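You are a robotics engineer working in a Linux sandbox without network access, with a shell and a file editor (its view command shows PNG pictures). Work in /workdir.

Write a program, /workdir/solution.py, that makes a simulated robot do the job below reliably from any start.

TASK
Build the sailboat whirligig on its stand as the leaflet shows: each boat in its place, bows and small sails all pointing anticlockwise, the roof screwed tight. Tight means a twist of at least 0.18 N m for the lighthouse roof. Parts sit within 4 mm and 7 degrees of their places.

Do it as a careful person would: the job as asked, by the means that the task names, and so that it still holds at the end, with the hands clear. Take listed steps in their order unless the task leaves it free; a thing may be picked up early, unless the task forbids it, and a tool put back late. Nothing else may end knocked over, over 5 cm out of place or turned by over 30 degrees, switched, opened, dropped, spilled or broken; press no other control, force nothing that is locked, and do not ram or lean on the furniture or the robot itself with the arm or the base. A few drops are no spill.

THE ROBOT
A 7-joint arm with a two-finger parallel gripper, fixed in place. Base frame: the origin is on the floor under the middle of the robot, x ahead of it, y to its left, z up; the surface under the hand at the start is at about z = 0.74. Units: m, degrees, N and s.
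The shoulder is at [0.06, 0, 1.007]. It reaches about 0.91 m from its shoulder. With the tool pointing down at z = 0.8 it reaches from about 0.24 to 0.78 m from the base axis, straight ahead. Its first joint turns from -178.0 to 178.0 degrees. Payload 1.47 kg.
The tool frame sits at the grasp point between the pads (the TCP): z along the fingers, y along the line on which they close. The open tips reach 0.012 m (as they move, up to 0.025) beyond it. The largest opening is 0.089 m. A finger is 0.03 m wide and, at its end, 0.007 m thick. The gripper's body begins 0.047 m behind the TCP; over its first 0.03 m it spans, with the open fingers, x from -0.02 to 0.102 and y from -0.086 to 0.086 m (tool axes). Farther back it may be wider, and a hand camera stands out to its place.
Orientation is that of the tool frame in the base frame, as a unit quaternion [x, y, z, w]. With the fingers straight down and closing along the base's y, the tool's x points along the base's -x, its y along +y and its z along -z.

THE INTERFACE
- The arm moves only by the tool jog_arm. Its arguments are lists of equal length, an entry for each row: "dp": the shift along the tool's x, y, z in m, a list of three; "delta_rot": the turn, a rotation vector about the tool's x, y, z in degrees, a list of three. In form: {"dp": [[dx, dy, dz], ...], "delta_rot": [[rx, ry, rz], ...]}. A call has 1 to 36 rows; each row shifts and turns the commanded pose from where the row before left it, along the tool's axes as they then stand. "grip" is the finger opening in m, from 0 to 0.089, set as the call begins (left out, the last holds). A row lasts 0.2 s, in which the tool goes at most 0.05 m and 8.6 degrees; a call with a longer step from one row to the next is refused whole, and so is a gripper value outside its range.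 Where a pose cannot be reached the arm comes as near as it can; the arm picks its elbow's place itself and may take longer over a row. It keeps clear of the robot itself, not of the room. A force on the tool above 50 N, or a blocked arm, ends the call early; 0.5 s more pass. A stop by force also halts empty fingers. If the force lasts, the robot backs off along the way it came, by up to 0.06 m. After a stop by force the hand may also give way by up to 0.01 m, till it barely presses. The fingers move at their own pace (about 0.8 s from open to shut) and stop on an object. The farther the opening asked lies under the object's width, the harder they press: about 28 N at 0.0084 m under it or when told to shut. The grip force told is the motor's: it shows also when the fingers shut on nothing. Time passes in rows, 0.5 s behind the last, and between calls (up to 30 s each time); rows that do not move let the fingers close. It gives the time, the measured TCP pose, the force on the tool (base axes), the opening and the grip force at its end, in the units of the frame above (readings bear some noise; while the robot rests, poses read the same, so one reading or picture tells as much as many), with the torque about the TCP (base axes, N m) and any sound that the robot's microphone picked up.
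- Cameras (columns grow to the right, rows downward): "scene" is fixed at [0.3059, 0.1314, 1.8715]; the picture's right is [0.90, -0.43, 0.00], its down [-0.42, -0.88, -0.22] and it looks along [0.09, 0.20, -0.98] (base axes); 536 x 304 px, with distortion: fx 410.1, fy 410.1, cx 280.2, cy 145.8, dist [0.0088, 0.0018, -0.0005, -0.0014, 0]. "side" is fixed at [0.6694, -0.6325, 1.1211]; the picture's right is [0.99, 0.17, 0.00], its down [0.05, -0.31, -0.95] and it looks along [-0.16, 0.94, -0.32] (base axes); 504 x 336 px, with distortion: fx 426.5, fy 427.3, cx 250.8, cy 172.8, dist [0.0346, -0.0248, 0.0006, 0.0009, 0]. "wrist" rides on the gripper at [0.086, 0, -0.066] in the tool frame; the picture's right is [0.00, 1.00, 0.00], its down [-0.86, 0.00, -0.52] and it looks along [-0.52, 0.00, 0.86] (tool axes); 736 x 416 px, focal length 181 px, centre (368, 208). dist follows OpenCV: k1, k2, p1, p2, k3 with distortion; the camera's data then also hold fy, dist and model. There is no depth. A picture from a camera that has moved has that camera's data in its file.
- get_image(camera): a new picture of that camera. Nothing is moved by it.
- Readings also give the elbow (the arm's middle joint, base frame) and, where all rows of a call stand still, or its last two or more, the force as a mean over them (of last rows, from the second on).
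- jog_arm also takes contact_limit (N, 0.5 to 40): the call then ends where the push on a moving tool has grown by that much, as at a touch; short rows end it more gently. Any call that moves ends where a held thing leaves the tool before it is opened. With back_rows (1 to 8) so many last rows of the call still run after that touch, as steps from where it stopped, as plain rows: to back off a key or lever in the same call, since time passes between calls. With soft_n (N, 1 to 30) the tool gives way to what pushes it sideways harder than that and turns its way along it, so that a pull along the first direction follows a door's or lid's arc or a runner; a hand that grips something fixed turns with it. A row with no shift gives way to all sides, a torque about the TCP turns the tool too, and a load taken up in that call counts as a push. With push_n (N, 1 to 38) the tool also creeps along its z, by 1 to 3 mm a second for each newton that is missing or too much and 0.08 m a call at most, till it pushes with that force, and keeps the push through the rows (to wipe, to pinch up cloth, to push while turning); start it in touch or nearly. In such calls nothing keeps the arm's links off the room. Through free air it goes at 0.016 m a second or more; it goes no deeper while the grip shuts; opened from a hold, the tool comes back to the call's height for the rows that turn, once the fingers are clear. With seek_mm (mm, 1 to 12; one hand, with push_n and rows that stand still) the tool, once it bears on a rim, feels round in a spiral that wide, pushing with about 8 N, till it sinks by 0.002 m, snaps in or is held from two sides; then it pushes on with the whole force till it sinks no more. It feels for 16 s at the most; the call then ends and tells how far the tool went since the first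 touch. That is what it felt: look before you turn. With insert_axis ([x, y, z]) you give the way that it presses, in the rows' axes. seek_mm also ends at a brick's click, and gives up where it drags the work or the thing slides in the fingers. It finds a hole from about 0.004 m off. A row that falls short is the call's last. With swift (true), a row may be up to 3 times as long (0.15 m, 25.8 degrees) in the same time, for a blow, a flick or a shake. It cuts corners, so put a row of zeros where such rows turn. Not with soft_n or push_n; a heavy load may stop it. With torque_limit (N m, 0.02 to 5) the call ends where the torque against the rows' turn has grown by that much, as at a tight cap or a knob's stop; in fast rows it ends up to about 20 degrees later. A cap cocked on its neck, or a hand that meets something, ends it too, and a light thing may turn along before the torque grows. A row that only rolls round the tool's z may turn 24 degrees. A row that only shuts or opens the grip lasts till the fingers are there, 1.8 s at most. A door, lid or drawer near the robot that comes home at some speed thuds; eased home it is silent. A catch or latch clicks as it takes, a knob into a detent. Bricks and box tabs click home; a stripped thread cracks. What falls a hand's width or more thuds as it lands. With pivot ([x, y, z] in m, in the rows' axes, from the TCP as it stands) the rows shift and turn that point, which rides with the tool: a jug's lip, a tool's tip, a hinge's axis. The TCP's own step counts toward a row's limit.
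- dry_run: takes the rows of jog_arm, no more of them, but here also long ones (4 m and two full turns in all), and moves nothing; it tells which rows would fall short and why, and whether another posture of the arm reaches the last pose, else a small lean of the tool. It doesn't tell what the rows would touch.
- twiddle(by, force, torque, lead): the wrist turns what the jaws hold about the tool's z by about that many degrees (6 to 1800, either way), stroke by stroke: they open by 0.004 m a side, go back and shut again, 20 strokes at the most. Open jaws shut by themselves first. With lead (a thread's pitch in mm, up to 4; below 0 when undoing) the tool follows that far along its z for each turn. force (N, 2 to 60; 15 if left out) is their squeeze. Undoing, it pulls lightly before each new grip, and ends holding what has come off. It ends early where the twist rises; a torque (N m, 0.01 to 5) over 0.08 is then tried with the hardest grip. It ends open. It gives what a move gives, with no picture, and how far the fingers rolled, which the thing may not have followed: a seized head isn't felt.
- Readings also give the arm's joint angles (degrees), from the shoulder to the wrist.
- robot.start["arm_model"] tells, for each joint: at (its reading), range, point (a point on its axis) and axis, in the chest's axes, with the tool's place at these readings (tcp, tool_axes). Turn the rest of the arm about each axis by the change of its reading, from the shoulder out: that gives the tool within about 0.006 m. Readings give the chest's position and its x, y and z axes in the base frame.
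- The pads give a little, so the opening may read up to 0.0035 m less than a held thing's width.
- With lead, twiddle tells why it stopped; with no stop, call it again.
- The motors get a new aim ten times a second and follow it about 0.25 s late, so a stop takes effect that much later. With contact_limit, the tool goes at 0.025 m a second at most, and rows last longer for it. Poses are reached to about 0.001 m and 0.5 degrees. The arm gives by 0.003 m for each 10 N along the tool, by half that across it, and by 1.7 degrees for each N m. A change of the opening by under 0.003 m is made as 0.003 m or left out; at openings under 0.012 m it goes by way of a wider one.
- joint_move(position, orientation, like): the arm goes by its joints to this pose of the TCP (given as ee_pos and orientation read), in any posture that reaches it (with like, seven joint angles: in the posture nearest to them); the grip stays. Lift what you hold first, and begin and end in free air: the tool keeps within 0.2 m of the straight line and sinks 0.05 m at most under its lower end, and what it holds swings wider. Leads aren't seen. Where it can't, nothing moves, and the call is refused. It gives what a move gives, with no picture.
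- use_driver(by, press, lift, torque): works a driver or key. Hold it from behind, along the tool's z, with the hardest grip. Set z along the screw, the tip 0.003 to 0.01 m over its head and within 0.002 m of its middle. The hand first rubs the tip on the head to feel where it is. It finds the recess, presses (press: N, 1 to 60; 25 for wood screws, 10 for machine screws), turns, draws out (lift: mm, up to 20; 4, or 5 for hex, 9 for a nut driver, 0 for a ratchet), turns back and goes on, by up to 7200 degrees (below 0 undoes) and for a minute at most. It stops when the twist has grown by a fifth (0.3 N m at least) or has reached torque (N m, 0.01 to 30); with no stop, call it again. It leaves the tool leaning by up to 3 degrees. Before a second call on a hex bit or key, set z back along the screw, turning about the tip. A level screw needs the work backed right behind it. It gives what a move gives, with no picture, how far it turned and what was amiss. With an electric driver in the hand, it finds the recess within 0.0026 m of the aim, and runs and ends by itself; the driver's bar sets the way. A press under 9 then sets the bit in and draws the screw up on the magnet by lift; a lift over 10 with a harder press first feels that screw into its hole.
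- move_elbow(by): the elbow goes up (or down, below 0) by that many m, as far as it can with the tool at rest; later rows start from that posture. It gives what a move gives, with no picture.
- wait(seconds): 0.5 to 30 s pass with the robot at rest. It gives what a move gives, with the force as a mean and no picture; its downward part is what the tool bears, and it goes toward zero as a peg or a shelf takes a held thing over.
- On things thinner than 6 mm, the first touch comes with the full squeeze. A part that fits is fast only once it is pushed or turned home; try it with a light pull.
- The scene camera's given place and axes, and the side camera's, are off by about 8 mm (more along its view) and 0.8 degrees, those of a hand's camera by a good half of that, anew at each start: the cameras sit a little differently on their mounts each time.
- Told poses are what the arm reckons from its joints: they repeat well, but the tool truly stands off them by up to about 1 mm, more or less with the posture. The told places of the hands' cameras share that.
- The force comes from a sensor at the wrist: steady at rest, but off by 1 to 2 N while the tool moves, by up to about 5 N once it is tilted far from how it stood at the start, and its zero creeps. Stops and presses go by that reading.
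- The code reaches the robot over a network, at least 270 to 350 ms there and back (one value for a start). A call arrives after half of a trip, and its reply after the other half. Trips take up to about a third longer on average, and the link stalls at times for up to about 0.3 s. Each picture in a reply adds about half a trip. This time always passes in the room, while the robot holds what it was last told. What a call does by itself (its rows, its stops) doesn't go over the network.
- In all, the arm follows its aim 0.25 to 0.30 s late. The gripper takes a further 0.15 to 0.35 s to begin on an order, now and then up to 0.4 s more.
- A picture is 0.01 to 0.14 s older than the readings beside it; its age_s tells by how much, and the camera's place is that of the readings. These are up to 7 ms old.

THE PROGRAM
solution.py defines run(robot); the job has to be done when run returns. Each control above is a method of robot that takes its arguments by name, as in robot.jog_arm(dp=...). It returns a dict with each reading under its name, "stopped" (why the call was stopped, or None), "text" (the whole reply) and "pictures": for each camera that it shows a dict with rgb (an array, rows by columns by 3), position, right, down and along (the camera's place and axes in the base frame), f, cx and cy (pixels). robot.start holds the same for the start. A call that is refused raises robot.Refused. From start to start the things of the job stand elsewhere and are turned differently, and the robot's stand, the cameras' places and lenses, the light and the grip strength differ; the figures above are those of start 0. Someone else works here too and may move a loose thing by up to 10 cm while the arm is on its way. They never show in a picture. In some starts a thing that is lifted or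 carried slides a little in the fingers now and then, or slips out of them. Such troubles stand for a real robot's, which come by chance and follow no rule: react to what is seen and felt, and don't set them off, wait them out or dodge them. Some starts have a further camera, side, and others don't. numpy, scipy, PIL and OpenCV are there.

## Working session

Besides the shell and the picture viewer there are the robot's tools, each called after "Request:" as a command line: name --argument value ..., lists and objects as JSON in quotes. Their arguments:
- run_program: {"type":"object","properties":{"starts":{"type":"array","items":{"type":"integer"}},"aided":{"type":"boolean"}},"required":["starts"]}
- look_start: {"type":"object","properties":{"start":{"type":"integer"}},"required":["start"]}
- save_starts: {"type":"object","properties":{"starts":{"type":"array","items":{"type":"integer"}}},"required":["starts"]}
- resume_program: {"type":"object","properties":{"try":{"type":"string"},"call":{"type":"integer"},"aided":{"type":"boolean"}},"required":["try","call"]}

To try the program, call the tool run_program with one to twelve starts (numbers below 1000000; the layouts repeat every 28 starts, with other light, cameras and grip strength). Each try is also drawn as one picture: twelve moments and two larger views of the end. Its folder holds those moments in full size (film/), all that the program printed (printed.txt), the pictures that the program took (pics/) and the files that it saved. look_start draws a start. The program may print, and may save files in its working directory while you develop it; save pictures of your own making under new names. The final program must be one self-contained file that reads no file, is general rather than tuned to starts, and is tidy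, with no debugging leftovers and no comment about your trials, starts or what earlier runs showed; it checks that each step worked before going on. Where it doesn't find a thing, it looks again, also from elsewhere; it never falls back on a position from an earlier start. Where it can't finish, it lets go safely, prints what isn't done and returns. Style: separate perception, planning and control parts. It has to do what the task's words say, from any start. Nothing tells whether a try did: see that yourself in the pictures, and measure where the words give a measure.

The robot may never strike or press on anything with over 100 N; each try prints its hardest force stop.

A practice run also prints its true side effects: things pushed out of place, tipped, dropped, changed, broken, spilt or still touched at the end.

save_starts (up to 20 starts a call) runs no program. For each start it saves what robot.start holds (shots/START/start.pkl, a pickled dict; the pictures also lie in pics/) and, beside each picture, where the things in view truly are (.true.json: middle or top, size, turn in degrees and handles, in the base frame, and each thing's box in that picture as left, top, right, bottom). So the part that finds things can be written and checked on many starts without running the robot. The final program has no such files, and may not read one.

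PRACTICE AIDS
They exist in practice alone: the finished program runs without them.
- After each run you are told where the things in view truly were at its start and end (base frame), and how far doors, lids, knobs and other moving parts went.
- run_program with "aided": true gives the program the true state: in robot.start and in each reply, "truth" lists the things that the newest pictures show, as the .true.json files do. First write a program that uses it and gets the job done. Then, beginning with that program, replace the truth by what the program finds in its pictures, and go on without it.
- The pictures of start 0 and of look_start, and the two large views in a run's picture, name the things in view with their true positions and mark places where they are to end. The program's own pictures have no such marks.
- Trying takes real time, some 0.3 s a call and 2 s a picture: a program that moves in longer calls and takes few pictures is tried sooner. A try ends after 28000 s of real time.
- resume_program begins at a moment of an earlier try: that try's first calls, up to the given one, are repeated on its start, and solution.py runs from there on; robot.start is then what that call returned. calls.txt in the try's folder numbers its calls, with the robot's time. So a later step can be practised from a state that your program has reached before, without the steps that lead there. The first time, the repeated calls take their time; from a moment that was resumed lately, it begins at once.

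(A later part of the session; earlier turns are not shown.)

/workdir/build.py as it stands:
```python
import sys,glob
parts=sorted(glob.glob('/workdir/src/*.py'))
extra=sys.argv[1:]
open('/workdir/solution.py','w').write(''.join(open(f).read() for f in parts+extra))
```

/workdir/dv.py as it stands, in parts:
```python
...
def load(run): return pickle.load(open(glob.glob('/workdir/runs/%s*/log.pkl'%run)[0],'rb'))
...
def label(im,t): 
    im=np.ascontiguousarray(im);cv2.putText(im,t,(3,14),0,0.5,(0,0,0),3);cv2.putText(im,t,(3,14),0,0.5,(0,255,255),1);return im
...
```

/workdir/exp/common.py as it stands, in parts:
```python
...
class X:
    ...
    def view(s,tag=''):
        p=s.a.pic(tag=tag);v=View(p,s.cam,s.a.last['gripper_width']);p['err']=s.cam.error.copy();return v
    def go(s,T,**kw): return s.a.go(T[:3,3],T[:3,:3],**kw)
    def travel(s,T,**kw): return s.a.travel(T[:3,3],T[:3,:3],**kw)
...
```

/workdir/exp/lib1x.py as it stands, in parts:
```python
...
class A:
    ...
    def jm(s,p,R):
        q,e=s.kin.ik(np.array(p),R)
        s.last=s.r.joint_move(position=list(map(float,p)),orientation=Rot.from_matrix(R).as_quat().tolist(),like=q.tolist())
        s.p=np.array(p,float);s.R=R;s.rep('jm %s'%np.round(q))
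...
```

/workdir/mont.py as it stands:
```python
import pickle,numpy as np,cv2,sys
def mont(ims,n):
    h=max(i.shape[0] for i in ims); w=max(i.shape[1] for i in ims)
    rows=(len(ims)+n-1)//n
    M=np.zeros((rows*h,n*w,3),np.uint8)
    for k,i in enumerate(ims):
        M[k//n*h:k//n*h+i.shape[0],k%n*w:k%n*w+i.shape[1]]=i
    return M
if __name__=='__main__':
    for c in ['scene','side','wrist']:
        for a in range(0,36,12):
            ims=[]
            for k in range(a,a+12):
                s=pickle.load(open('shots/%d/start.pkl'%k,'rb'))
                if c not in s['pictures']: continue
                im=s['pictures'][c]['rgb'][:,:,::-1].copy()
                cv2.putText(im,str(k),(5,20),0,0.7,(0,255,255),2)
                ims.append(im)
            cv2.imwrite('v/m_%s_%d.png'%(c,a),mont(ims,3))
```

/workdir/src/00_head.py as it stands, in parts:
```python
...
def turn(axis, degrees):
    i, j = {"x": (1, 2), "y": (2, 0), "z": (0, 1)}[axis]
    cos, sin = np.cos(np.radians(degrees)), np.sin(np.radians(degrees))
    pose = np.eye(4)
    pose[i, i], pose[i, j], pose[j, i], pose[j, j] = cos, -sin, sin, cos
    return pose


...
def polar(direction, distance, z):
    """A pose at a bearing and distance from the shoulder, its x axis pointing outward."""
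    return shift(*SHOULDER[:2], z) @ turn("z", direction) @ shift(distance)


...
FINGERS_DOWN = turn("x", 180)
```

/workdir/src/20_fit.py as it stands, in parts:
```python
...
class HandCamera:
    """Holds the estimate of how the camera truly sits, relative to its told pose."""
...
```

```bash
cd /workdir && cat exp/lib1x.py exp/common.py exp/e6.py dv.py tr.py
```

```text
import numpy as np, cv2, pickle
from scipy.spatial.transform import Rotation as Rot
CAMP=np.array([0.0865,0,-0.067])
SH=np.array([0.06,0,1.007])

def rz(a): return Rot.from_euler('z',a,degrees=True).as_matrix()
def tool(yaw,tilt=0):
    """yaw: direction of tool +x (camera side). tilt>0: fingers lean toward the camera side (camera goes up)"""
    return rz(yaw)@Rot.from_euler('y',-tilt,degrees=True).as_matrix()@np.diag([1.,-1,-1])
def az(p): return np.degrees(np.arctan2(p[1]-SH[1],p[0]-SH[0]))
class Kin:
    def __init__(s,start):
        m=start['arm_model'];C=np.array(start['chest axes']).T;c=np.array(start['chest position'])
        s.at=np.array(m['at']);s.rng=np.array(m['range']);s.pt=np.array(m['point'])@C.T+c;s.ax=np.array(m['axis'])@C.T
        s.ax/=np.linalg.norm(s.ax,axis=1)[:,None]
        s.tcp=C@np.array(m['tcp'])+c;s.R=Rot.from_matrix(C@np.array(m['tool_axes']).T).as_matrix()
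    def fk(s,q):
        Rs=Rot.from_rotvec(s.ax*np.radians(q-s.at)[:,None]).as_matrix()
        R=np.eye(3);t=np.zeros(3);P=[];A=[]
        for i in range(7):
            P.append(R@s.pt[i]+t);A.append(R@s.ax[i])
            t=t+R@(s.pt[i]-Rs[i]@s.pt[i]);R=R@Rs[i]
        return R@s.tcp+t,R@s.R,np.array(P),np.array(A)
    def ik(s,p,R):
        a=az(p);yaw=np.degrees(np.arctan2(R[1,0],R[0,0]))
        q=np.array([a,20,0,90,0,70,wrap(a-yaw)]);fr=[0,1,3,4,5,6]
        for it in range(60):
            t,Q,P,A=s.fk(q);e=np.r_[p-t,0.3*Rot.from_matrix(R@Q.T).as_rotvec()]
            if np.linalg.norm(e)<2e-4: break
            J=np.r_[np.cross(A,t-P).T,0.3*A.T][:,fr]
            d=np.degrees(np.linalg.solve(J.T@J+1e-4*np.eye(6),J.T@e))
            q[fr]+=d*min(1,15/np.abs(d).max()); q[3]=max(q[3],22)
        q[6]=wrap(q[6])
        return q,np.linalg.norm(e)
class A:
    def __init__(s,robot):
        s.r=robot; s.last=robot.start; s.sync(); s.kin=Kin(robot.start); s.log=[]; s.v=True
    def meas(s): return np.array(s.last['ee_pos']),Rot.from_quat(s.last['orientation']).as_matrix()
    def sync(s): s.p,s.R=s.meas()
    def rep(s,tag):
        p,R=s.meas();L=s.last
        if s.v: print(tag,np.round(s.p,4),'err',np.round((p-s.p)*1000,1),np.round(Rot.from_matrix(R@s.R.T).as_rotvec(degrees=True),2),L['stopped'],'t',L['time_s'],'F',L['force'],L['ft_torque'],'w',L['gripper_width'],L['grasp_force'],np.round(L['joint angles']).astype(int).tolist(),'|'.join(l for l in L['text'].split('\n') if l.split(':')[0] not in ('time_s','ee_pos','orientation','force','ft_torque','gripper_width','grasp_force','joint angles','elbow','chest position','chest axes')))
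    def follow(s,poses,grip=None,extra=0,tag='go',**kw):
        dps=[];drs=[];p,R=s.p,s.R
        for p2,R2 in poses:
            dps.append((R.T@(p2-p)).tolist());drs.append(Rot.from_matrix(R.T@R2).as_rotvec(degrees=True).tolist());p,R=p2,R2
        dps+=[[0,0,0]]*extra;drs+=[[0,0,0]]*extra
        if grip is not None: kw['grip']=grip
        for k in range(0,len(dps),36):
            s.last=s.r.jog_arm(dp=dps[k:k+36],delta_rot=drs[k:k+36],**kw)
            if s.last['stopped']: break
        s.p=p;s.R=R;s.rep(tag)
        if s.last['stopped'] or np.linalg.norm(s.meas()[0]-p)>0.006 or 'push_n' in kw or 'soft_n' in kw: s.sync()
        return s.last
    def line(s,p0,R0,p,R,step=0.04,rstep=8):
        rv=Rot.from_matrix(R0.T@R).as_rotvec(degrees=True)
        n=int(max(1,np.ceil(np.linalg.norm(p-p0)/step),np.ceil(np.linalg.norm(rv)/rstep)))
        return [(p0+(p-p0)*k/n,R0@Rot.from_rotvec(rv*k/n,degrees=True).as_matrix()) for k in range(1,n+1)]
    def go(s,p,R=None,step=0.04,rstep=8,**kw):
        return s.follow(s.line(s.p,s.R,np.array(p,float),s.R if R is None else R,step,rstep),**kw)
    def arc(s,p0,R0,p1,R1):
        def dec(p,R):
            a=az(p);Q=rz(-a)@R;z=Q[:,2]
            ax=np.cross([0,0,-1],z);n=np.linalg.norm(ax);lean=ax/n*np.arctan2(n,-z[2]) if n>1e-9 else np.zeros(3)
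            F=Rot.from_rotvec(-lean).as_matrix()@Q
            return np.r_[a,np.hypot(*(p-SH)[:2]),p[2],np.degrees(np.arctan2(F[1,0],F[0,0])),lean]
        u,v=dec(p0,R0),dec(p1,R1)
        def enc(w): return SH*[1,1,0]+rz(w[0])@[w[1],0,w[2]],rz(w[0])@Rot.from_rotvec(w[4:]).as_matrix()@tool(w[3])
        d=v-u
        n=int(np.ceil(max(1,np.hypot(np.hypot(np.radians(d[0])*max(u[1],v[1]),d[1]),d[2])/0.04,(abs(d[0]+d[3])+np.degrees(np.linalg.norm(d[4:])))/8)))
        return [enc(u+d*k/n) for k in range(1,n+1)]
    def travel(s,p,R,h=1.0,**kw):
        p=np.array(p,float)
        a=np.r_[s.p[:2],max(h,s.p[2])];b=np.r_[p[:2],max(h,p[2])]
        P=s.line(s.p,s.R,a,s.R)+s.arc(a,s.R,b,R)+s.line(b,R,p,R)
        return s.follow(P,tag='travel',**kw)
    def jm(s,p,R):
        q,e=s.kin.ik(np.array(p),R)
        s.last=s.r.joint_move(position=list(map(float,p)),orientation=Rot.from_matrix(R).as_quat().tolist(),like=q.tolist())
        s.p=np.array(p,float);s.R=R;s.rep('jm %s'%np.round(q))
    def pic(s,c='wrist',tag=''):
        r=s.r.get_image(camera=c); p=dict(r['pictures'][c]);p['tag']=tag;p['cam']=c;p['reading']={k:v for k,v in s.last.items() if k not in('pictures','truth')};p['truth']=r.get('truth');s.log.append(p);pickle.dump(s.log,open('log.pkl','wb'));return p

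import pickle
np.set_printoptions(suppress=True,precision=4,linewidth=200)
SH_={'brass bearing disc':drilled_cone(28,28,8),'white tower piece':drilled_cone(26,22,45),'black tower piece':drilled_cone(22,17,35),'gallery disc':drilled_cone(27,27,9),'lantern bead':drilled_cone(15,15,22),'whirligig stand':stand_shape(),'teal cross arm':arm_shape(True),'white cross arm':arm_shape(False)}
for c in ('red','blue','green','orange'): SH_[c+' boat hull']=hull_shape()
SEAT=dict(brass=.78,tealarm=.788,whitearm=.788,white=.806,black=.851,gallery=.886,lantern=.895)
class X:
    def __init__(s,robot):
        s.a=A(robot);s.cam=HandCamera();s.B={};s.r=robot
        for t in robot.start['truth']:
            if 'sail' in t['name']: c=t['centre'];s.B['sail%d'%sum('sail' in k for k in s.B)]=Body(sail_shape(),upright(c[0],c[1],0.746,t['yaw'])@shift(0.012))
            if t['name'] in SH_:
                c=t['centre'];s.B[t['name'].split()[0]+('arm' if 'arm' in t['name'] else '')]=Body(SH_[t['name']],upright(c[0],c[1],t['foot_top_z'][0],t['yaw'])@shift(-0.0115 if 'hull' in t['name'] else 0))
    def view(s,tag=''):
        p=s.a.pic(tag=tag);v=View(p,s.cam,s.a.last['gripper_width']);p['err']=s.cam.error.copy();return v
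    def go(s,T,**kw): return s.a.go(T[:3,3],T[:3,:3],**kw)
    def travel(s,T,**kw): return s.a.travel(T[:3,3],T[:3,:3],**kw)
    def T(s): return make_pose(s.a.R,s.a.p)
    def M(s): p,R=s.a.meas();return make_pose(R,p)
    def exact(s,T):
        s.a.sync();s.go(T,extra=1,step=0.02)
        s.a.sync();s.go(T,extra=1)
    def calib(s):
        a=s.a;a.go(a.p+[0,0,0.1]);st=s.B['whirligig'].pose[:3,3]
        a.jm(np.r_[st[:2],1.1],tool(az(st)));V=[]
        for y in (-135,-45,45,135):
            s.travel(upright(st[0],st[1],0.97,az(st)+y)@shift(0.03)@FINGERS_DOWN,h=0.97,extra=1);V.append(s.view('cal'))
        near=[b for k,b in s.B.items() if 'sail' not in k and gap(b.pose,s.B['whirligig'].pose)<0.35]
        fit(near,V,calibrate=True,reaches=(6,4,3,2,1.5,1.5));print('cal',np.degrees(s.cam.error[:3]),s.cam.error[3:]*1000,[round(support(b,V),2) for b in near])
    def pick(s,name,yaw,w,open_,tipz,off=0,tilt=0,h=1.02,back=False):
        b=s.B[name]
        G=upright(*b.pose[:2,3],b.pose[2,3]+tipz,yaw)@shift(off)@turn('y',-tilt)@FINGERS_DOWN@shift(0,0,-fingertip(w))
        if h<1: s.travel(polar(az(G[:3,3]),0.6,1.0)@FINGERS_DOWN,h=1.0);s.go(shift(0,0,0.03)@G@shift(0,0,-0.04),grip=open_,extra=1)
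        else: s.travel(shift(0,0,0.06)@G,grip=open_,extra=1,h=1.02)
        v=s.view(name);p0=b.pose.copy();fit([b],[v],reaches=(10,6,4,2,1.5));print(name,'refit',(b.pose-p0)[:3,3]*1000,support(b,[v]))
        G=b.pose@inverse(p0)@G
        s.a.sync();s.go(G,contact_limit=4,step=0.01);s.go(s.T(),grip=max(w-0.012,0),extra=2);G=s.M();s.Glast=G
        G=s.view('closed').tool;b.pose=inverse(G)@b.pose;b.pose[1,3]=0;b.held=True
        s.go(shift(0,0,0.04)@s.T()@shift(0,0,-0.03*back),extra=2);v=s.view(name+' held');s.heldfit(b,v)
        if h<1 and not back: s.go(polar(az(G[:3,3]),0.6,1.0)@FINGERS_DOWN)
        return b
    def heldfit(s,b,v):
        p0=b.pose.copy();b.pivot=inverse(b.pose)@shift(0,0,0.018);b.play=(0,0,0,3,1,0);fit([b],[v],reaches=(3,2,1.5))
        s.a.log[-1]['held']=b.pose.copy()
        print('held',b.pose[:3,3]*1000,'d',(b.pose-p0)[:3,3]*1000,rotation_between(p0,b.pose),round(support(b,[v]),2))
    def over(s,b,yaw,z,side=0.0):
        st=s.B['whirligig']
        def target(): 
            T=upright(*st.pose[:2,3],z,0)@inverse(b.pose);return upright(*st.pose[:2,3],z,yaw-heading(T))@inverse(b.pose)
        s.travel(shift(0,0,0.02)@target()@shift(-0.04,side),h=1.0,extra=1);v=s.view('pre');s.heldfit(b,v);p0=st.pose.copy();fit([st],[v],[q for q in s.B.values() if q is not st and (q.held or gap(q.pose,st.pose)<0.01)]);print('stand',st.pose[:3,3],(st.pose-p0)[:3,3]*1000,support(st,[v],[b]))
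        s.exact(target())
    def down(s,d,lim=3,step=0.005):
        r=s.go(shift(0,0,-d)@s.T(),contact_limit=lim,step=step);return bool(r['stopped'])
    def release(s,b,w):
        b.pose=s.M()@b.pose;b.held=False;b.pose[2,3]=SEAT.get([k for k in s.B if s.B[k] is b][0],b.pose[2,3]);b.play=ON_TABLE;b.pivot=np.eye(4)
        s.go(s.T(),grip=w,extra=3);s.go(shift(0,0,1.02-s.a.p[2])@s.T())
def run(robot):
    x=X(robot);a=x.a;x.cam.error=np.r_[np.radians([-0.093,-0.1477,-0.0497]),np.array([3.5714,-3.9883,2.3004])*MM]
    a.go([0.4,0.2,1.05]);a.jm([0.45,0.25,1.02],tool(-20))
    x.B={'sail%d'%i:Body(sail_shape(),upright(c[0],c[1],0.746,-110)@shift(0.012)) for i,c in enumerate([(0.532,0.366),(0.598,0.342)])}
    S=list(x.B.values());b=S[0]
    def Gf(): return b.pose@shift(-0.0095,0,0.113)@turn('z',90)@turn('y',-20)@FINGERS_DOWN@shift(0,0,-fingertip(0.026))
    x.travel(shift(0,0,0.04)@Gf(),grip=0.045,h=1.0,extra=1);v=x.view('edge pre')
    for q in S: q.play=(2,2,5,8,8,1)
    fit(S,[v],reaches=(6,4,3,2,1.5));print([(q.pose[:3,3],support(q,[v],S)) for q in S])
    x.go(Gf(),contact_limit=4,step=0.01);x.go(x.T(),grip=0.0,extra=6);G=x.T();v=x.view('edge closed');b.pose=inverse(v.tool)@b.pose;b.held=True
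    x.go(shift(0,0,0.06)@G,extra=2,step=0.02);v=x.view('edge held');p0=b.pose.copy();b.pivot=shift(0,0,0.12);b.play=(3,3,3,2,2,2);fit([b],[v]);print('d',(b.pose-p0)[:3,3]*1000,rotation_between(p0,b.pose),support(b,[v]))
    x.go(shift(0,0,0.12)@G@turn('z',30));x.go(shift(0,0,0.06)@G,extra=2);v=x.view('edge held');p0=b.pose.copy();fit([b],[v]);print('d',(b.pose-p0)[:3,3]*1000,rotation_between(p0,b.pose),support(b,[v]))
    x.go(G,contact_limit=4,step=0.01);x.release(b,0.045)
    print('RACK');x.travel(upright(0.41,0.412,0.82,-20)@FINGERS_DOWN,grip=0.08,h=1.0);x.view('rack');x.go(upright(0.41,0.412,0.765,-20)@FINGERS_DOWN,contact_limit=4,step=0.01);x.go(x.T(),grip=0.03,extra=5)
    x.go(x.T()@shift(-0.015),contact_limit=10,step=0.005,extra=2);x.view('rack');x.go(x.T(),grip=0.08,extra=5);x.go(shift(0,0,0.25)@x.T())
    a.jm([0.45,-0.3,1.05],tool(-40))
    st=Body(stand_shape(),upright(0.5333,-0.07,0.74));x.B={'whirligig':st,'roof':Body(roof_shape(),upright(0.704,-0.551,0.74))}
    b=x.pick('roof',az(x.B['roof'].pose[:3,3]),0.04,0.06,0.0112,h=0.9,tilt=40,off=0.008,back=True)
    G=x.Glast;T=polar(az(G[:3,3]),-0.2,0)@inverse(polar(az(G[:3,3]),0,0))@G
    x.go(shift(0,0,0.06)@T);x.go(shift(0,0,-0.003)@T,contact_limit=4,step=0.01);x.release(b,0.06)
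    b.pose=upright(*b.pose[:2,3],0.74)
    b=x.pick('roof',az(x.B['roof'].pose[:3,3]),0.04,0.06,0.002);A0=az(st.pose[:3,3])
    T=upright(0.5333,-0.07,0.932,A0)@inverse(upright(0,0,0,-heading(b.pose))@upright(*b.pose[:3,3])@FINGERS_DOWN) if 0 else upright(0.5333,-0.07,0.932,A0)@FINGERS_DOWN@shift(*-b.pose[:3,3])
    x.travel(shift(0,0,0.05)@T,h=1.02);a.jm(a.p,a.R);x.exact(T)
    x.go(shift(0,0,-0.02)@x.T(),contact_limit=4,step=0.005,extra=2);x.view('roof on');P=a.p.copy();R=T[:3,:3]
    for k in range(7):
        a.last=robot.twiddle(by=360,force=25,torque=0.3,lead=1.25);a.sync();a.rep('tw');st_=a.last['stopped']
        a.go(np.r_[P[:2],a.p[2]],R,extra=1)
        if st_: break
    x.view('roof tight');x.go(shift(0,0,0.07)@x.T())
    print('TURN');ang=-138
    def pusher(an): return upright(0.5333,-0.07,0.795,an)@shift(0.115,-0.032)@turn('z',-90)@FINGERS_DOWN@shift(0,0,-0.025)
    x.travel(shift(0,0,0.05)@pusher(ang),grip=0.0,h=1.02);x.go(pusher(ang),contact_limit=3,step=0.01)
    for k in range(4):
        x.go(pusher(ang+3*(k+1)),contact_limit=6,extra=2)
    x.view('turned');x.go(shift(0,0,0.2)@x.T())
import glob,pickle,cv2,numpy as np
for f in sorted(glob.glob('/workdir/src/*.py')): exec(compile(open(f).read(),f,'exec'))
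from mont import mont
def load(run): return pickle.load(open(glob.glob('/workdir/runs/%s*/log.pkl'%run)[0],'rb'))
def mkviews(L,cam): 
    V=[]
    for p in L:
        v=View(p,cam,p['reading']['gripper_width']);v.rgb=p['rgb'];v.tag=p['tag'];V.append(v)
    return V
def overlay(v,bodies,others=(),z=4,size=None,pad=12):
    E=[v.edges_of(b,list(bodies)+list(others)) for b in bodies];px=np.vstack([e[1] for e in E])
    if len(px)==0: return np.zeros((50,50,3),np.uint8)
    lo=np.maximum(px.min(0)-pad,0).astype(int);hi=np.minimum(px.max(0)+pad,v.size).astype(int)
    if size: z=size/max(hi-lo)
    im=cv2.resize(np.ascontiguousarray(v.rgb[lo[1]:hi[1],lo[0]:hi[0],::-1]),None,fx=z,fy=z,interpolation=cv2.INTER_CUBIC)
    for p in px: cv2.circle(im,tuple(np.round(((p-lo+0.5)*z-0.5)*4).astype(int)),4,(255,0,255),-1,cv2.LINE_AA,2)
    return im
def label(im,t): 
    im=np.ascontiguousarray(im);cv2.putText(im,t,(3,14),0,0.5,(0,0,0),3);cv2.putText(im,t,(3,14),0,0.5,(0,255,255),1);return im
np.set_printoptions(suppress=True,precision=4,linewidth=200)
def rectify(v,T,x0,x1,y0,y1,res=0.15,grid=10):
    X,Y=np.meshgrid(np.arange(x0,x1,res),np.arange(y1,y0,-res));P=apply(T,np.stack([X,Y,0*X],-1)*MM)
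    px=v.project(P).astype(np.float32);im=cv2.remap(np.ascontiguousarray(v.rgb[:,:,::-1]),px[...,0],px[...,1],cv2.INTER_CUBIC)
    for x in range(int(np.ceil(x0/grid))*grid,int(x1),grid):
        for y in range(int(np.ceil(y0/grid))*grid,int(y1),grid): cv2.drawMarker(im,(int(round((x-x0)/res)),int(round((y1-y)/res))),(0,0,255) if x and y else (255,0,0),0,7,1)
    return im
import json,glob,pickle,numpy as np
def truth(k):
    T={}
    for f in glob.glob('shots/%d/pics/*.true.json'%k):
        for t in json.load(open(f))['things']:
            key=t['name'] if t['name']!='wooden sail' else ('sail',round(t['centre'][0],2),round(t['centre'][1],2))
            T[key]=t
    return T
if __name__=='__main__':
    names=set()
    for k in range(40):
        T=truth(k); s=pickle.load(open('shots/%d/start.pkl'%k,'rb'))
        st=T.get('whirligig stand')
        ch=s['chest position']
        rs={n:np.hypot(t['centre'][0]-0.06,t['centre'][1]) for n,t in T.items()}
        print(k,len(T),list(s['pictures']),'ee',s['ee_pos'],np.round(s['orientation'],2),'chest',ch,'stand',st and st['centre'],st and round(rs['whirligig stand'],2),'r',round(min(rs.values()),2),round(max(rs.values()),2),max(rs,key=rs.get), 'z',st and st['foot_top_z'])
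        names|={n for n in T if isinstance(n,str)}
    print(names)
    for k in range(40):
        T=truth(k)
        for n,t in T.items():
            if 'roof' in n: print(t); break
        else: continue
        break
```

```bash
cd /workdir && cat mont.py && python3 -c "
from dv import *
L=load('012')
print([p['tag'] for p in L])
ims=[label(cv2.resize(p['rgb'][:,:,::-1],None,fx=1,fy=1),p['tag']) for p in L[:6]]
cv2.imwrite('v/a.png',np.vstack([np.hstack(ims[i:i+2]) for i in (0,2,4)]))
"; ls runs/012_start15 runs/012_start15/film
```

```text
import pickle,numpy as np,cv2,sys
def mont(ims,n):
    h=max(i.shape[0] for i in ims); w=max(i.shape[1] for i in ims)
    rows=(len(ims)+n-1)//n
    M=np.zeros((rows*h,n*w,3),np.uint8)
    for k,i in enumerate(ims):
        M[k//n*h:k//n*h+i.shape[0],k%n*w:k%n*w+i.shape[1]]=i
    return M
if __name__=='__main__':
    for c in ['scene','side','wrist']:
        for a in range(0,36,12):
            ims=[]
            for k in range(a,a+12):
                s=pickle.load(open('shots/%d/start.pkl'%k,'rb'))
                if c not in s['pictures']: continue
                im=s['pictures'][c]['rgb'][:,:,::-1].copy()
                cv2.putText(im,str(k),(5,20),0,0.7,(0,255,255),2)
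                ims.append(im)
            cv2.imwrite('v/m_%s_%d.png'%(c,a),mont(ims,3))
['edge pre', 'edge closed', 'edge held', 'edge held', 'rack', 'rack', 'roof', 'closed', 'roof held', 'roof', 'closed', 'roof held', 'roof on', 'roof tight', 'turned']
runs/012_start15:
calls.txt
film
film.png
log.pkl
pics
printed.txt
solution.py

runs/012_start15/film:
00_371s.png
01_394s.png
02_417s.png
03_463s.png
04_488s.png
05_514s.png
06_543s.png
07_573s.png
08_627s.png
09_724s.png
10_762s.png
11_762s.png
```

View /workdir/v/a.png

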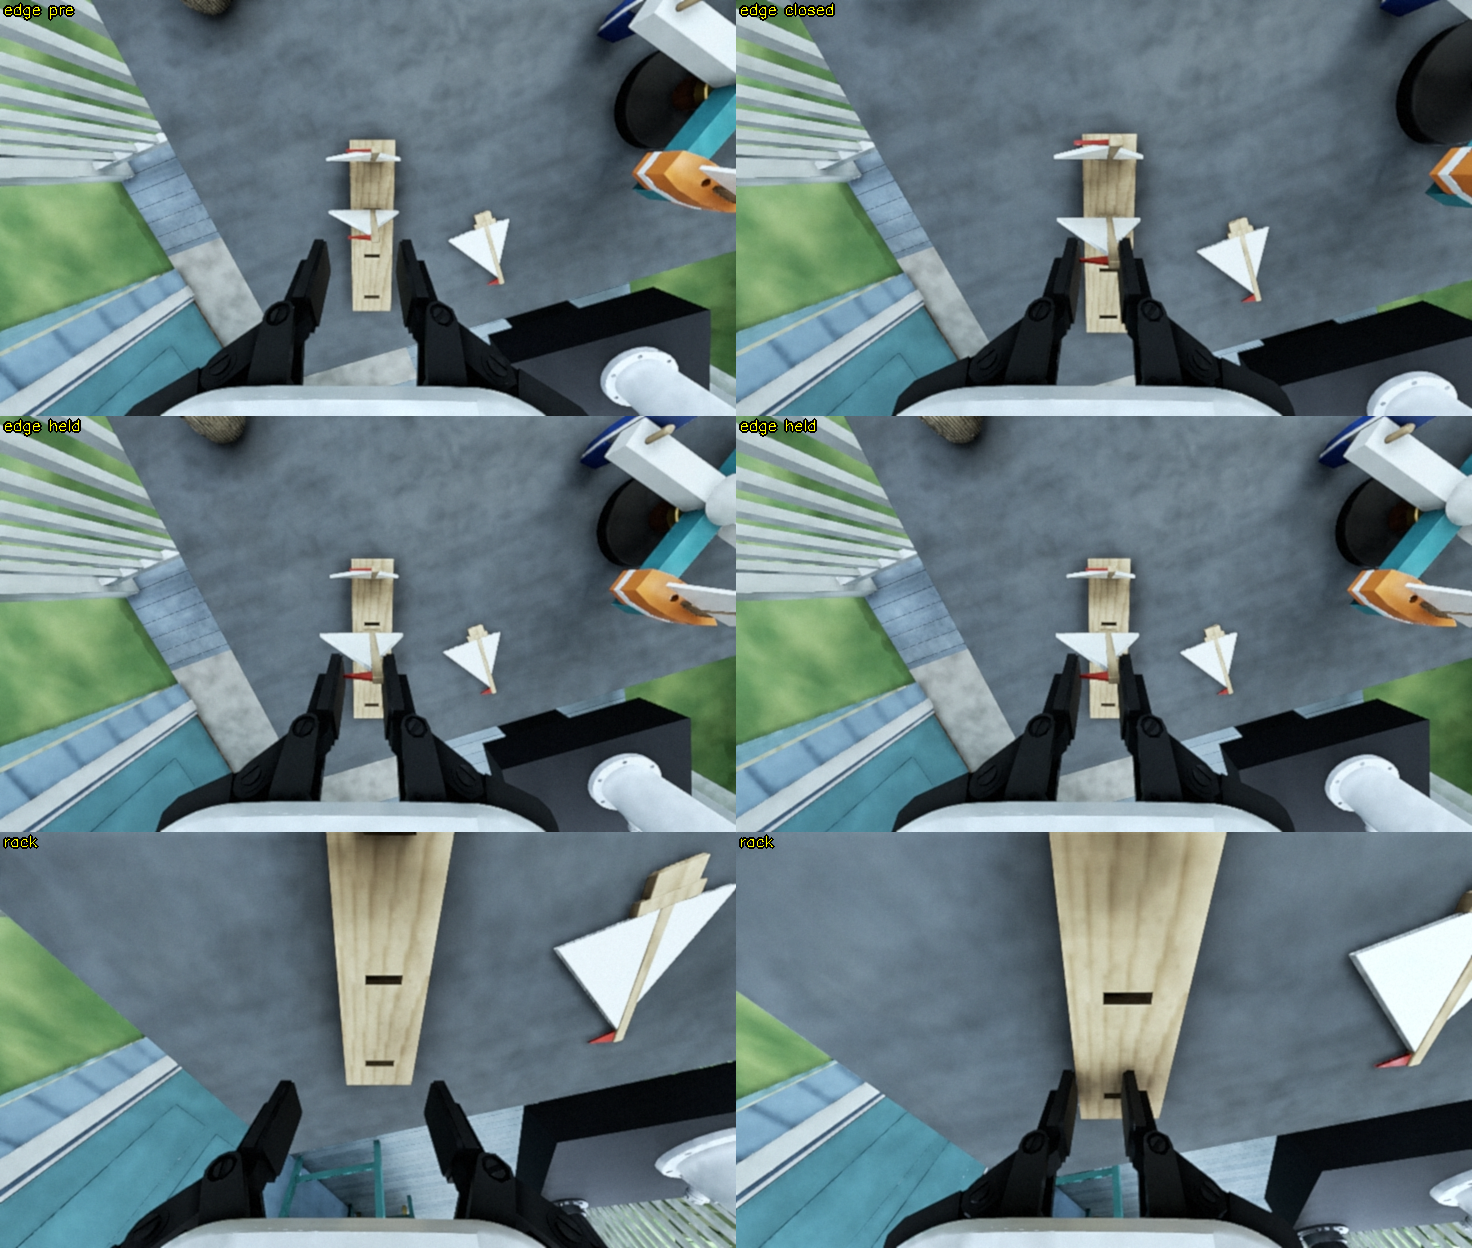

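```bash
cd /workdir && python3 -c "
import pickle,numpy as np
np.set_printoptions(suppress=True,precision=3,linewidth=200)
for k in list(range(0,40,3)):
    s=pickle.load(open('shots/%d/start.pkl'%k,'rb'))
    print(k,s['ee_pos'],s['orientation'],s['joint angles'],s['chest position'])
print(s['arm_model']);print(s.keys())
Z=[pickle.load(open('shots/%d/start.pkl'%k,'rb'))['ee_pos'] for k in range(40)];print(np.min(Z,0),np.max(Z,0))
"; cat exp/e4.py exp/e5.py; nproc; free -g
```

```text
0 [0.3906, 0.3642, 1.0613] [0.0, 1.0, 0.0, 0.0] [47.5, 2.4, 0.3, 98.6, 0.0, 79.0, -132.3] [-0.0002, -0.0, 1.007]
3 [0.435, -0.2483, 0.9943] [-0.001, 1.0, 0.0, 0.0] [-35.9, -4.8, 2.3, 117.8, 0.2, 67.0, 146.2] [0.0, -0.0001, 1.0069]
6 [0.3784, 0.1953, 1.0701] [0.0, 1.0, 0.0, 0.0] [60.4, -22.7, -23.3, 120.3, -8.9, 80.8, -139.9] [0.0001, 0.0001, 1.007]
9 [0.1108, 0.4063, 1.0151] [-0.001, 1.0, -0.001, 0.0] [82.6, -13.0, 0.3, 122.7, 0.0, 70.4, -97.2] [-0.0001, -0.0, 1.0071]
12 [0.4535, 0.0488, 0.9952] [0.003, 1.0, 0.0, 0.001] [86.4, -42.6, -62.3, 125.4, -37.6, 80.2, -140.3] [0.0002, 0.0001, 1.007]
15 [0.2599, -0.2586, 1.0034] [-0.001, 1.0, -0.001, -0.001] [-52.0, -29.4, -0.1, 138.3, -0.2, 71.1, 127.8] [0.0, -0.0001, 1.007]
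18 [0.0929, 0.3595, 1.0184] [0.001, 1.0, 0.0, 0.0] [83.9, -22.7, 0.8, 130.7, 0.3, 72.0, -95.5] [0.0001, -0.0001, 1.007]
21 [0.3614, 0.1329, 1.0943] [0.0, 1.0, 0.0, -0.001] [65.5, -34.3, -29.3, 122.2, -16.0, 88.7, -138.9] [-0.0, 0.0001, 1.0073]
24 [0.4556, -0.0853, 1.0078] [-0.001, 1.0, 0.0, 0.001] [-97.7, -47.6, 63.6, 121.5, 41.6, 85.7, 132.2] [0.0001, 0.0001, 1.0071]
27 [0.084, 0.4936, 1.0011] [0.0, 1.0, 0.0, 0.0] [87.1, 3.5, 0.1, 107.1, 0.0, 69.4, -92.8] [0.0001, 0.0, 1.0069]
30 [0.4087, -0.2379, 1.034] [-0.001, 1.0, 0.0, 0.0] [-40.9, -11.1, 6.0, 117.7, 1.2, 73.3, 144.6] [-0.0001, 0.0001, 1.007]
33 [0.4293, 0.1405, 1.0153] [0.001, 1.0, 0.0, 0.0] [70.1, -22.4, -42.5, 124.8, -15.7, 72.8, -145.3] [-0.0, 0.0001, 1.0069]
36 [0.3894, 0.3277, 1.0034] [0.0, 1.0, 0.0, 0.0] [42.8, -2.2, 2.0, 113.4, 0.1, 68.7, -135.2] [0.0, -0.0, 1.0069]
39 [0.4697, 0.1057, 1.0021] [0.0, 1.0, -0.001, 0.001] [95.3, -33.7, -66.6, 120.2, -31.7, 76.9, -139.2] [-0.0, -0.0001, 1.0068]
{'at': [95.34, -33.68, -66.59, 120.15, -31.66, 76.87, -139.18], 'range': [[-175.0, 175.0], [-116.0, 118.0], [-175.0, 175.0], [-3.0, 181.0], [-175.0, 175.0], [-95.0, 178.0], [-175.0, 175.0]], 'point': [[0.06, 0.0, 0.0], [0.06, 0.0, 0.0], [0.0751, -0.1618, 0.2438], [0.1215, -0.14, 0.2554], [0.4119, 0.0569, 0.2418], [0.4119, 0.0569, 0.2418], [0.4696, 0.1064, 0.1448]], 'axis': [[0.0, 0.0, 1.0], [-0.9957, -0.0931, 0.0], [0.0517, -0.5521, 0.8321], [-0.4667, 0.7233, 0.5089], [0.7375, 0.6359, -0.2275], [-0.6535, 0.757, -0.0026], [0.0015, -0.0022, -1.0]], 'slides': [False, False, False, False, False, False, False], 'tcp': [0.4698, 0.106, -0.005], 'tool_axes': [[-1.0, 0.0003, -0.0015], [0.0003, 1.0, -0.0022], [0.0015, -0.0022, -1.0]]}
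dict_keys(['stopped', 'text', 'time_s', 'ee_pos', 'orientation', 'force', 'ft_torque', 'gripper_width', 'grasp_force', 'joint angles', 'elbow', 'chest position', 'chest axes', 'pictures', 'arm_model'])
[ 0.053 -0.295  0.991] [0.485 0.529 1.094]
def thread(x,goal,**kw):
    a=x.a
    d=a.p[2]-goal;R=a.R
    r=x.go(shift(0,0,-d)@x.T(),contact_limit=5,step=0.01,extra=2)
    if r['stopped'] and a.p[2]-goal>0.004:
        x.go(x.T(),push_n=4,seek_mm=3,soft_n=10,extra=1);a.sync();a.go(a.p,R,extra=2)
def arm(x,name,A0,yaw):
    t=x.B[name];y=heading(t.pose);y=y if abs(wrap(y-A0))<90 else y+180
    b=x.pick(name,y,0.028,0.045,0.002);x.over(b,yaw,0.932,0.04);thread(x,0.884);x.view('deep');x.release(b,0.04);b.pose=upright(*b.pose[:2,3],0.788,heading(b.pose))
def cross(x,tag):
    v=x.view(tag);B=[x.B['tealarm'],x.B['whitearm']];P=[b.pose.copy() for b in B]
    for b in B: b.play=(0,2,5,1,1,1)
    fit(B,[v],[q for q in x.B.values() if q not in B and (q.held or gap(q.pose,B[0].pose)<0.2)],reaches=(6,4,2,1.5))
    for b,p in zip(B,P): print(tag,b.pose[:3,3],round(heading(b.pose),2),rotation_between(p,b.pose),round(support(b,[v],list(x.B.values())),2))
    return v
def run(robot):
    x=X(robot);a=x.a;x.calib();st=x.B['whirligig'].pose[:3,3];A0=az(st)
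    b=x.pick('brass',az(x.B['brass'].pose[:3,3]),0.056,0.075,0.002)
    x.over(b,A0,0.932);thread(x,0.884);x.view('deep');x.release(b,0.07)
    arm(x,'tealarm',A0,A0-45);arm(x,'whitearm',A0,heading(x.B['tealarm'].pose)+90 if abs(wrap(heading(x.B['tealarm'].pose)-A0))<90 else heading(x.B['tealarm'].pose)-90)
    x.travel(upright(st[0],st[1],0.97,A0)@FINGERS_DOWN,h=0.97,extra=1);cross(x,'cross')
    b=x.pick('white',az(x.B['white'].pose[:3,3]),0.046,0.07,0.03);x.over(b,A0,0.932);thread(x,0.884);x.release(b,0.06)
    b=x.pick('black',az(x.B['black'].pose[:3,3]),0.038,0.06,0.018,h=0.9);x.over(b,A0,0.932);thread(x,a.p[2]-0.081);x.release(b,0.06)
    b=x.pick('gallery',az(x.B['gallery'].pose[:3,3]),0.054,0.075,0.002);x.over(b,A0,0.932);thread(x,a.p[2]-0.046);x.release(b,0.07)
    b=x.pick('lantern',az(x.B['lantern'].pose[:3,3]),0.03,0.05,0.005);x.over(b,A0,0.932);thread(x,a.p[2]-0.037);x.release(b,0.05)
    x.travel(upright(st[0],st[1],0.97,A0)@FINGERS_DOWN,h=0.97,extra=1);cross(x,'cross');a.pic('side')
    for k,n in enumerate(['red','blue','orange','green']):
        def seat():
            arm_=x.B['whitearm' if k%2 else 'tealarm'];want=heading(x.B['tealarm'].pose)+90*k
            e=0 if abs(wrap(heading(arm_.pose)-want))<90 else 180
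            return arm_.pose@turn('z',e)@shift(0.122,0,0.018)@turn('z',90)
        h=x.B[n];best=None
        for f in (0,180):
            c=max(abs(wrap(heading(h.pose)+f-az(h.pose[:3,3]))),abs(wrap(heading(seat())+f-az(seat()[:3,3]))))
            if best is None or c<best[0]: best=(c,f)
        b=x.pick(n,heading(h.pose)+best[1],0.036,0.055,0.006)
        x.travel(shift(0,0,0.035)@seat()@inverse(b.pose)@shift(-0.05),h=1.02,extra=1);v=cross(x,'pre hull');x.heldfit(b,v)
        x.exact(shift(0,0,0.019)@seat()@inverse(b.pose));x.down(0.021,4);a.go(a.p,extra=3);x.view('hull down');x.release(b,0.046);cross(x,'after hull');a.pic('side')
def run(robot):
    x=X(robot);a=x.a;x.cam.error=np.r_[np.radians([-0.093,-0.1477,-0.0497]),np.array([3.5714,-3.9883,2.3004])*MM]
    x.B={'sail%d'%i:Body(sail_shape(),upright(c[0],c[1],0.746,-110)@shift(0.012)) for i,c in enumerate([(0.4,0.414),(0.466,0.39),(0.532,0.366),(0.598,0.342)])}
    S=list(x.B.values());V=[]
    for p,y in (((0.36,0.43,0.93),-20),((0.66,0.32,0.93),160),((0.5,0.38,0.95),70),((0.5,0.38,0.95),-80),((0.62,0.33,0.9),150),((0.36,0.42,0.9),-10)):
        x.travel(upright(*p,y)@FINGERS_DOWN,h=0.98,extra=1);V.append(x.view('sails'))
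    for b in S: b.play=(2,2,5,8,8,1)
    fit(S,V,reaches=(6,4,3,2,1.5))
    for b in S: print(b.pose[:3,3],rotation_between(upright(0,0,0,-110),b.pose),support(b,V,S))
    b=x.pick('sail1',heading(S[1].pose)+180,0.005,0.025,0.07);x.go(shift(0,0,0.1)@x.T())
    h=Body(hull_shape(),upright(0.441,0.012,0.801,-138)@shift(-0.0115),play=(2,2,5,5,5,1))
    slot=lambda z: h.pose@shift(0.026,0,0.024+z)
    x.travel(slot(0.03)@inverse(b.pose)@shift(-0.03,0.03),h=1.05,extra=1);v=x.view('pre sail');fit([h],[v],[b],reaches=(6,4,3,2,1.5));print(h.pose,support(h,[v],[b]))
    x.exact(slot(0.003)@inverse(b.pose));x.view('over slot');x.down(0.03,3);a.go(a.p,extra=3);print('foot',(x.M()@b.pose)[:3,3]);x.view('sail down');x.release(b,0.02)
    for y in (-48,132,42): x.travel(upright(0.43,0.0,0.98,y)@shift(0.02)@FINGERS_DOWN,h=1.0,extra=1);x.view('sail in')
    b=x.pick('sail0',heading(S[0].pose)+180,0.005,0.025,0.09);x.go(shift(0,0,0.1)@x.T())
    T=upright(0.45,0.2,0.745,0)@turn('x',40)@inverse(b.pose)
    T=upright(0.45,0.2,0.745,-90)@turn('x',40)@inverse(b.pose)
    x.travel(T,h=1.0,extra=1);x.release(b,0.05)
    for p,y in (((0.40,0.2,0.83),0),((0.40,0.2,0.83),90),((0.40,0.2,0.83),-90),((0.40,0.2,0.88),0)):
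        x.travel(upright(*p,y)@shift(-0.03)@FINGERS_DOWN,h=0.9,extra=1,grip=0.088);x.view('flat')
2
               total        used        free      shared  buff/cache   available
Mem:               3           0           3           0           0           3
Swap:              0           0           0
```

```bash
cd /workdir && cat > exp/e7.py <<'EOF'
def run(robot):
    x=X.__new__(X);x.a=A(robot);x.cam=HandCamera();a=x.a;a.v=False
    a.go(np.r_[a.p[:2],1.13])
    def P(b,r,z=1.09): return polar(b,r,z)@turn('y',-25)@FINGERS_DOWN
    T=P(-50,0.34,1.13);a.jm(T[:3,3],T[:3,:3])
    for r,bs in ((0.34,(-50,-5,40,85)),(0.62,(90,62,34,6,-22,-50))):
        for b in bs:
            x.travel(P(b,r),h=1.09,extra=1);x.view('survey')
EOF
python3 build.py exp/lib1x.py exp/common.py exp/e7.py; df -h . | tail -1
```

```text
/dev/vda        252G  1.9G   80G   3% /
```

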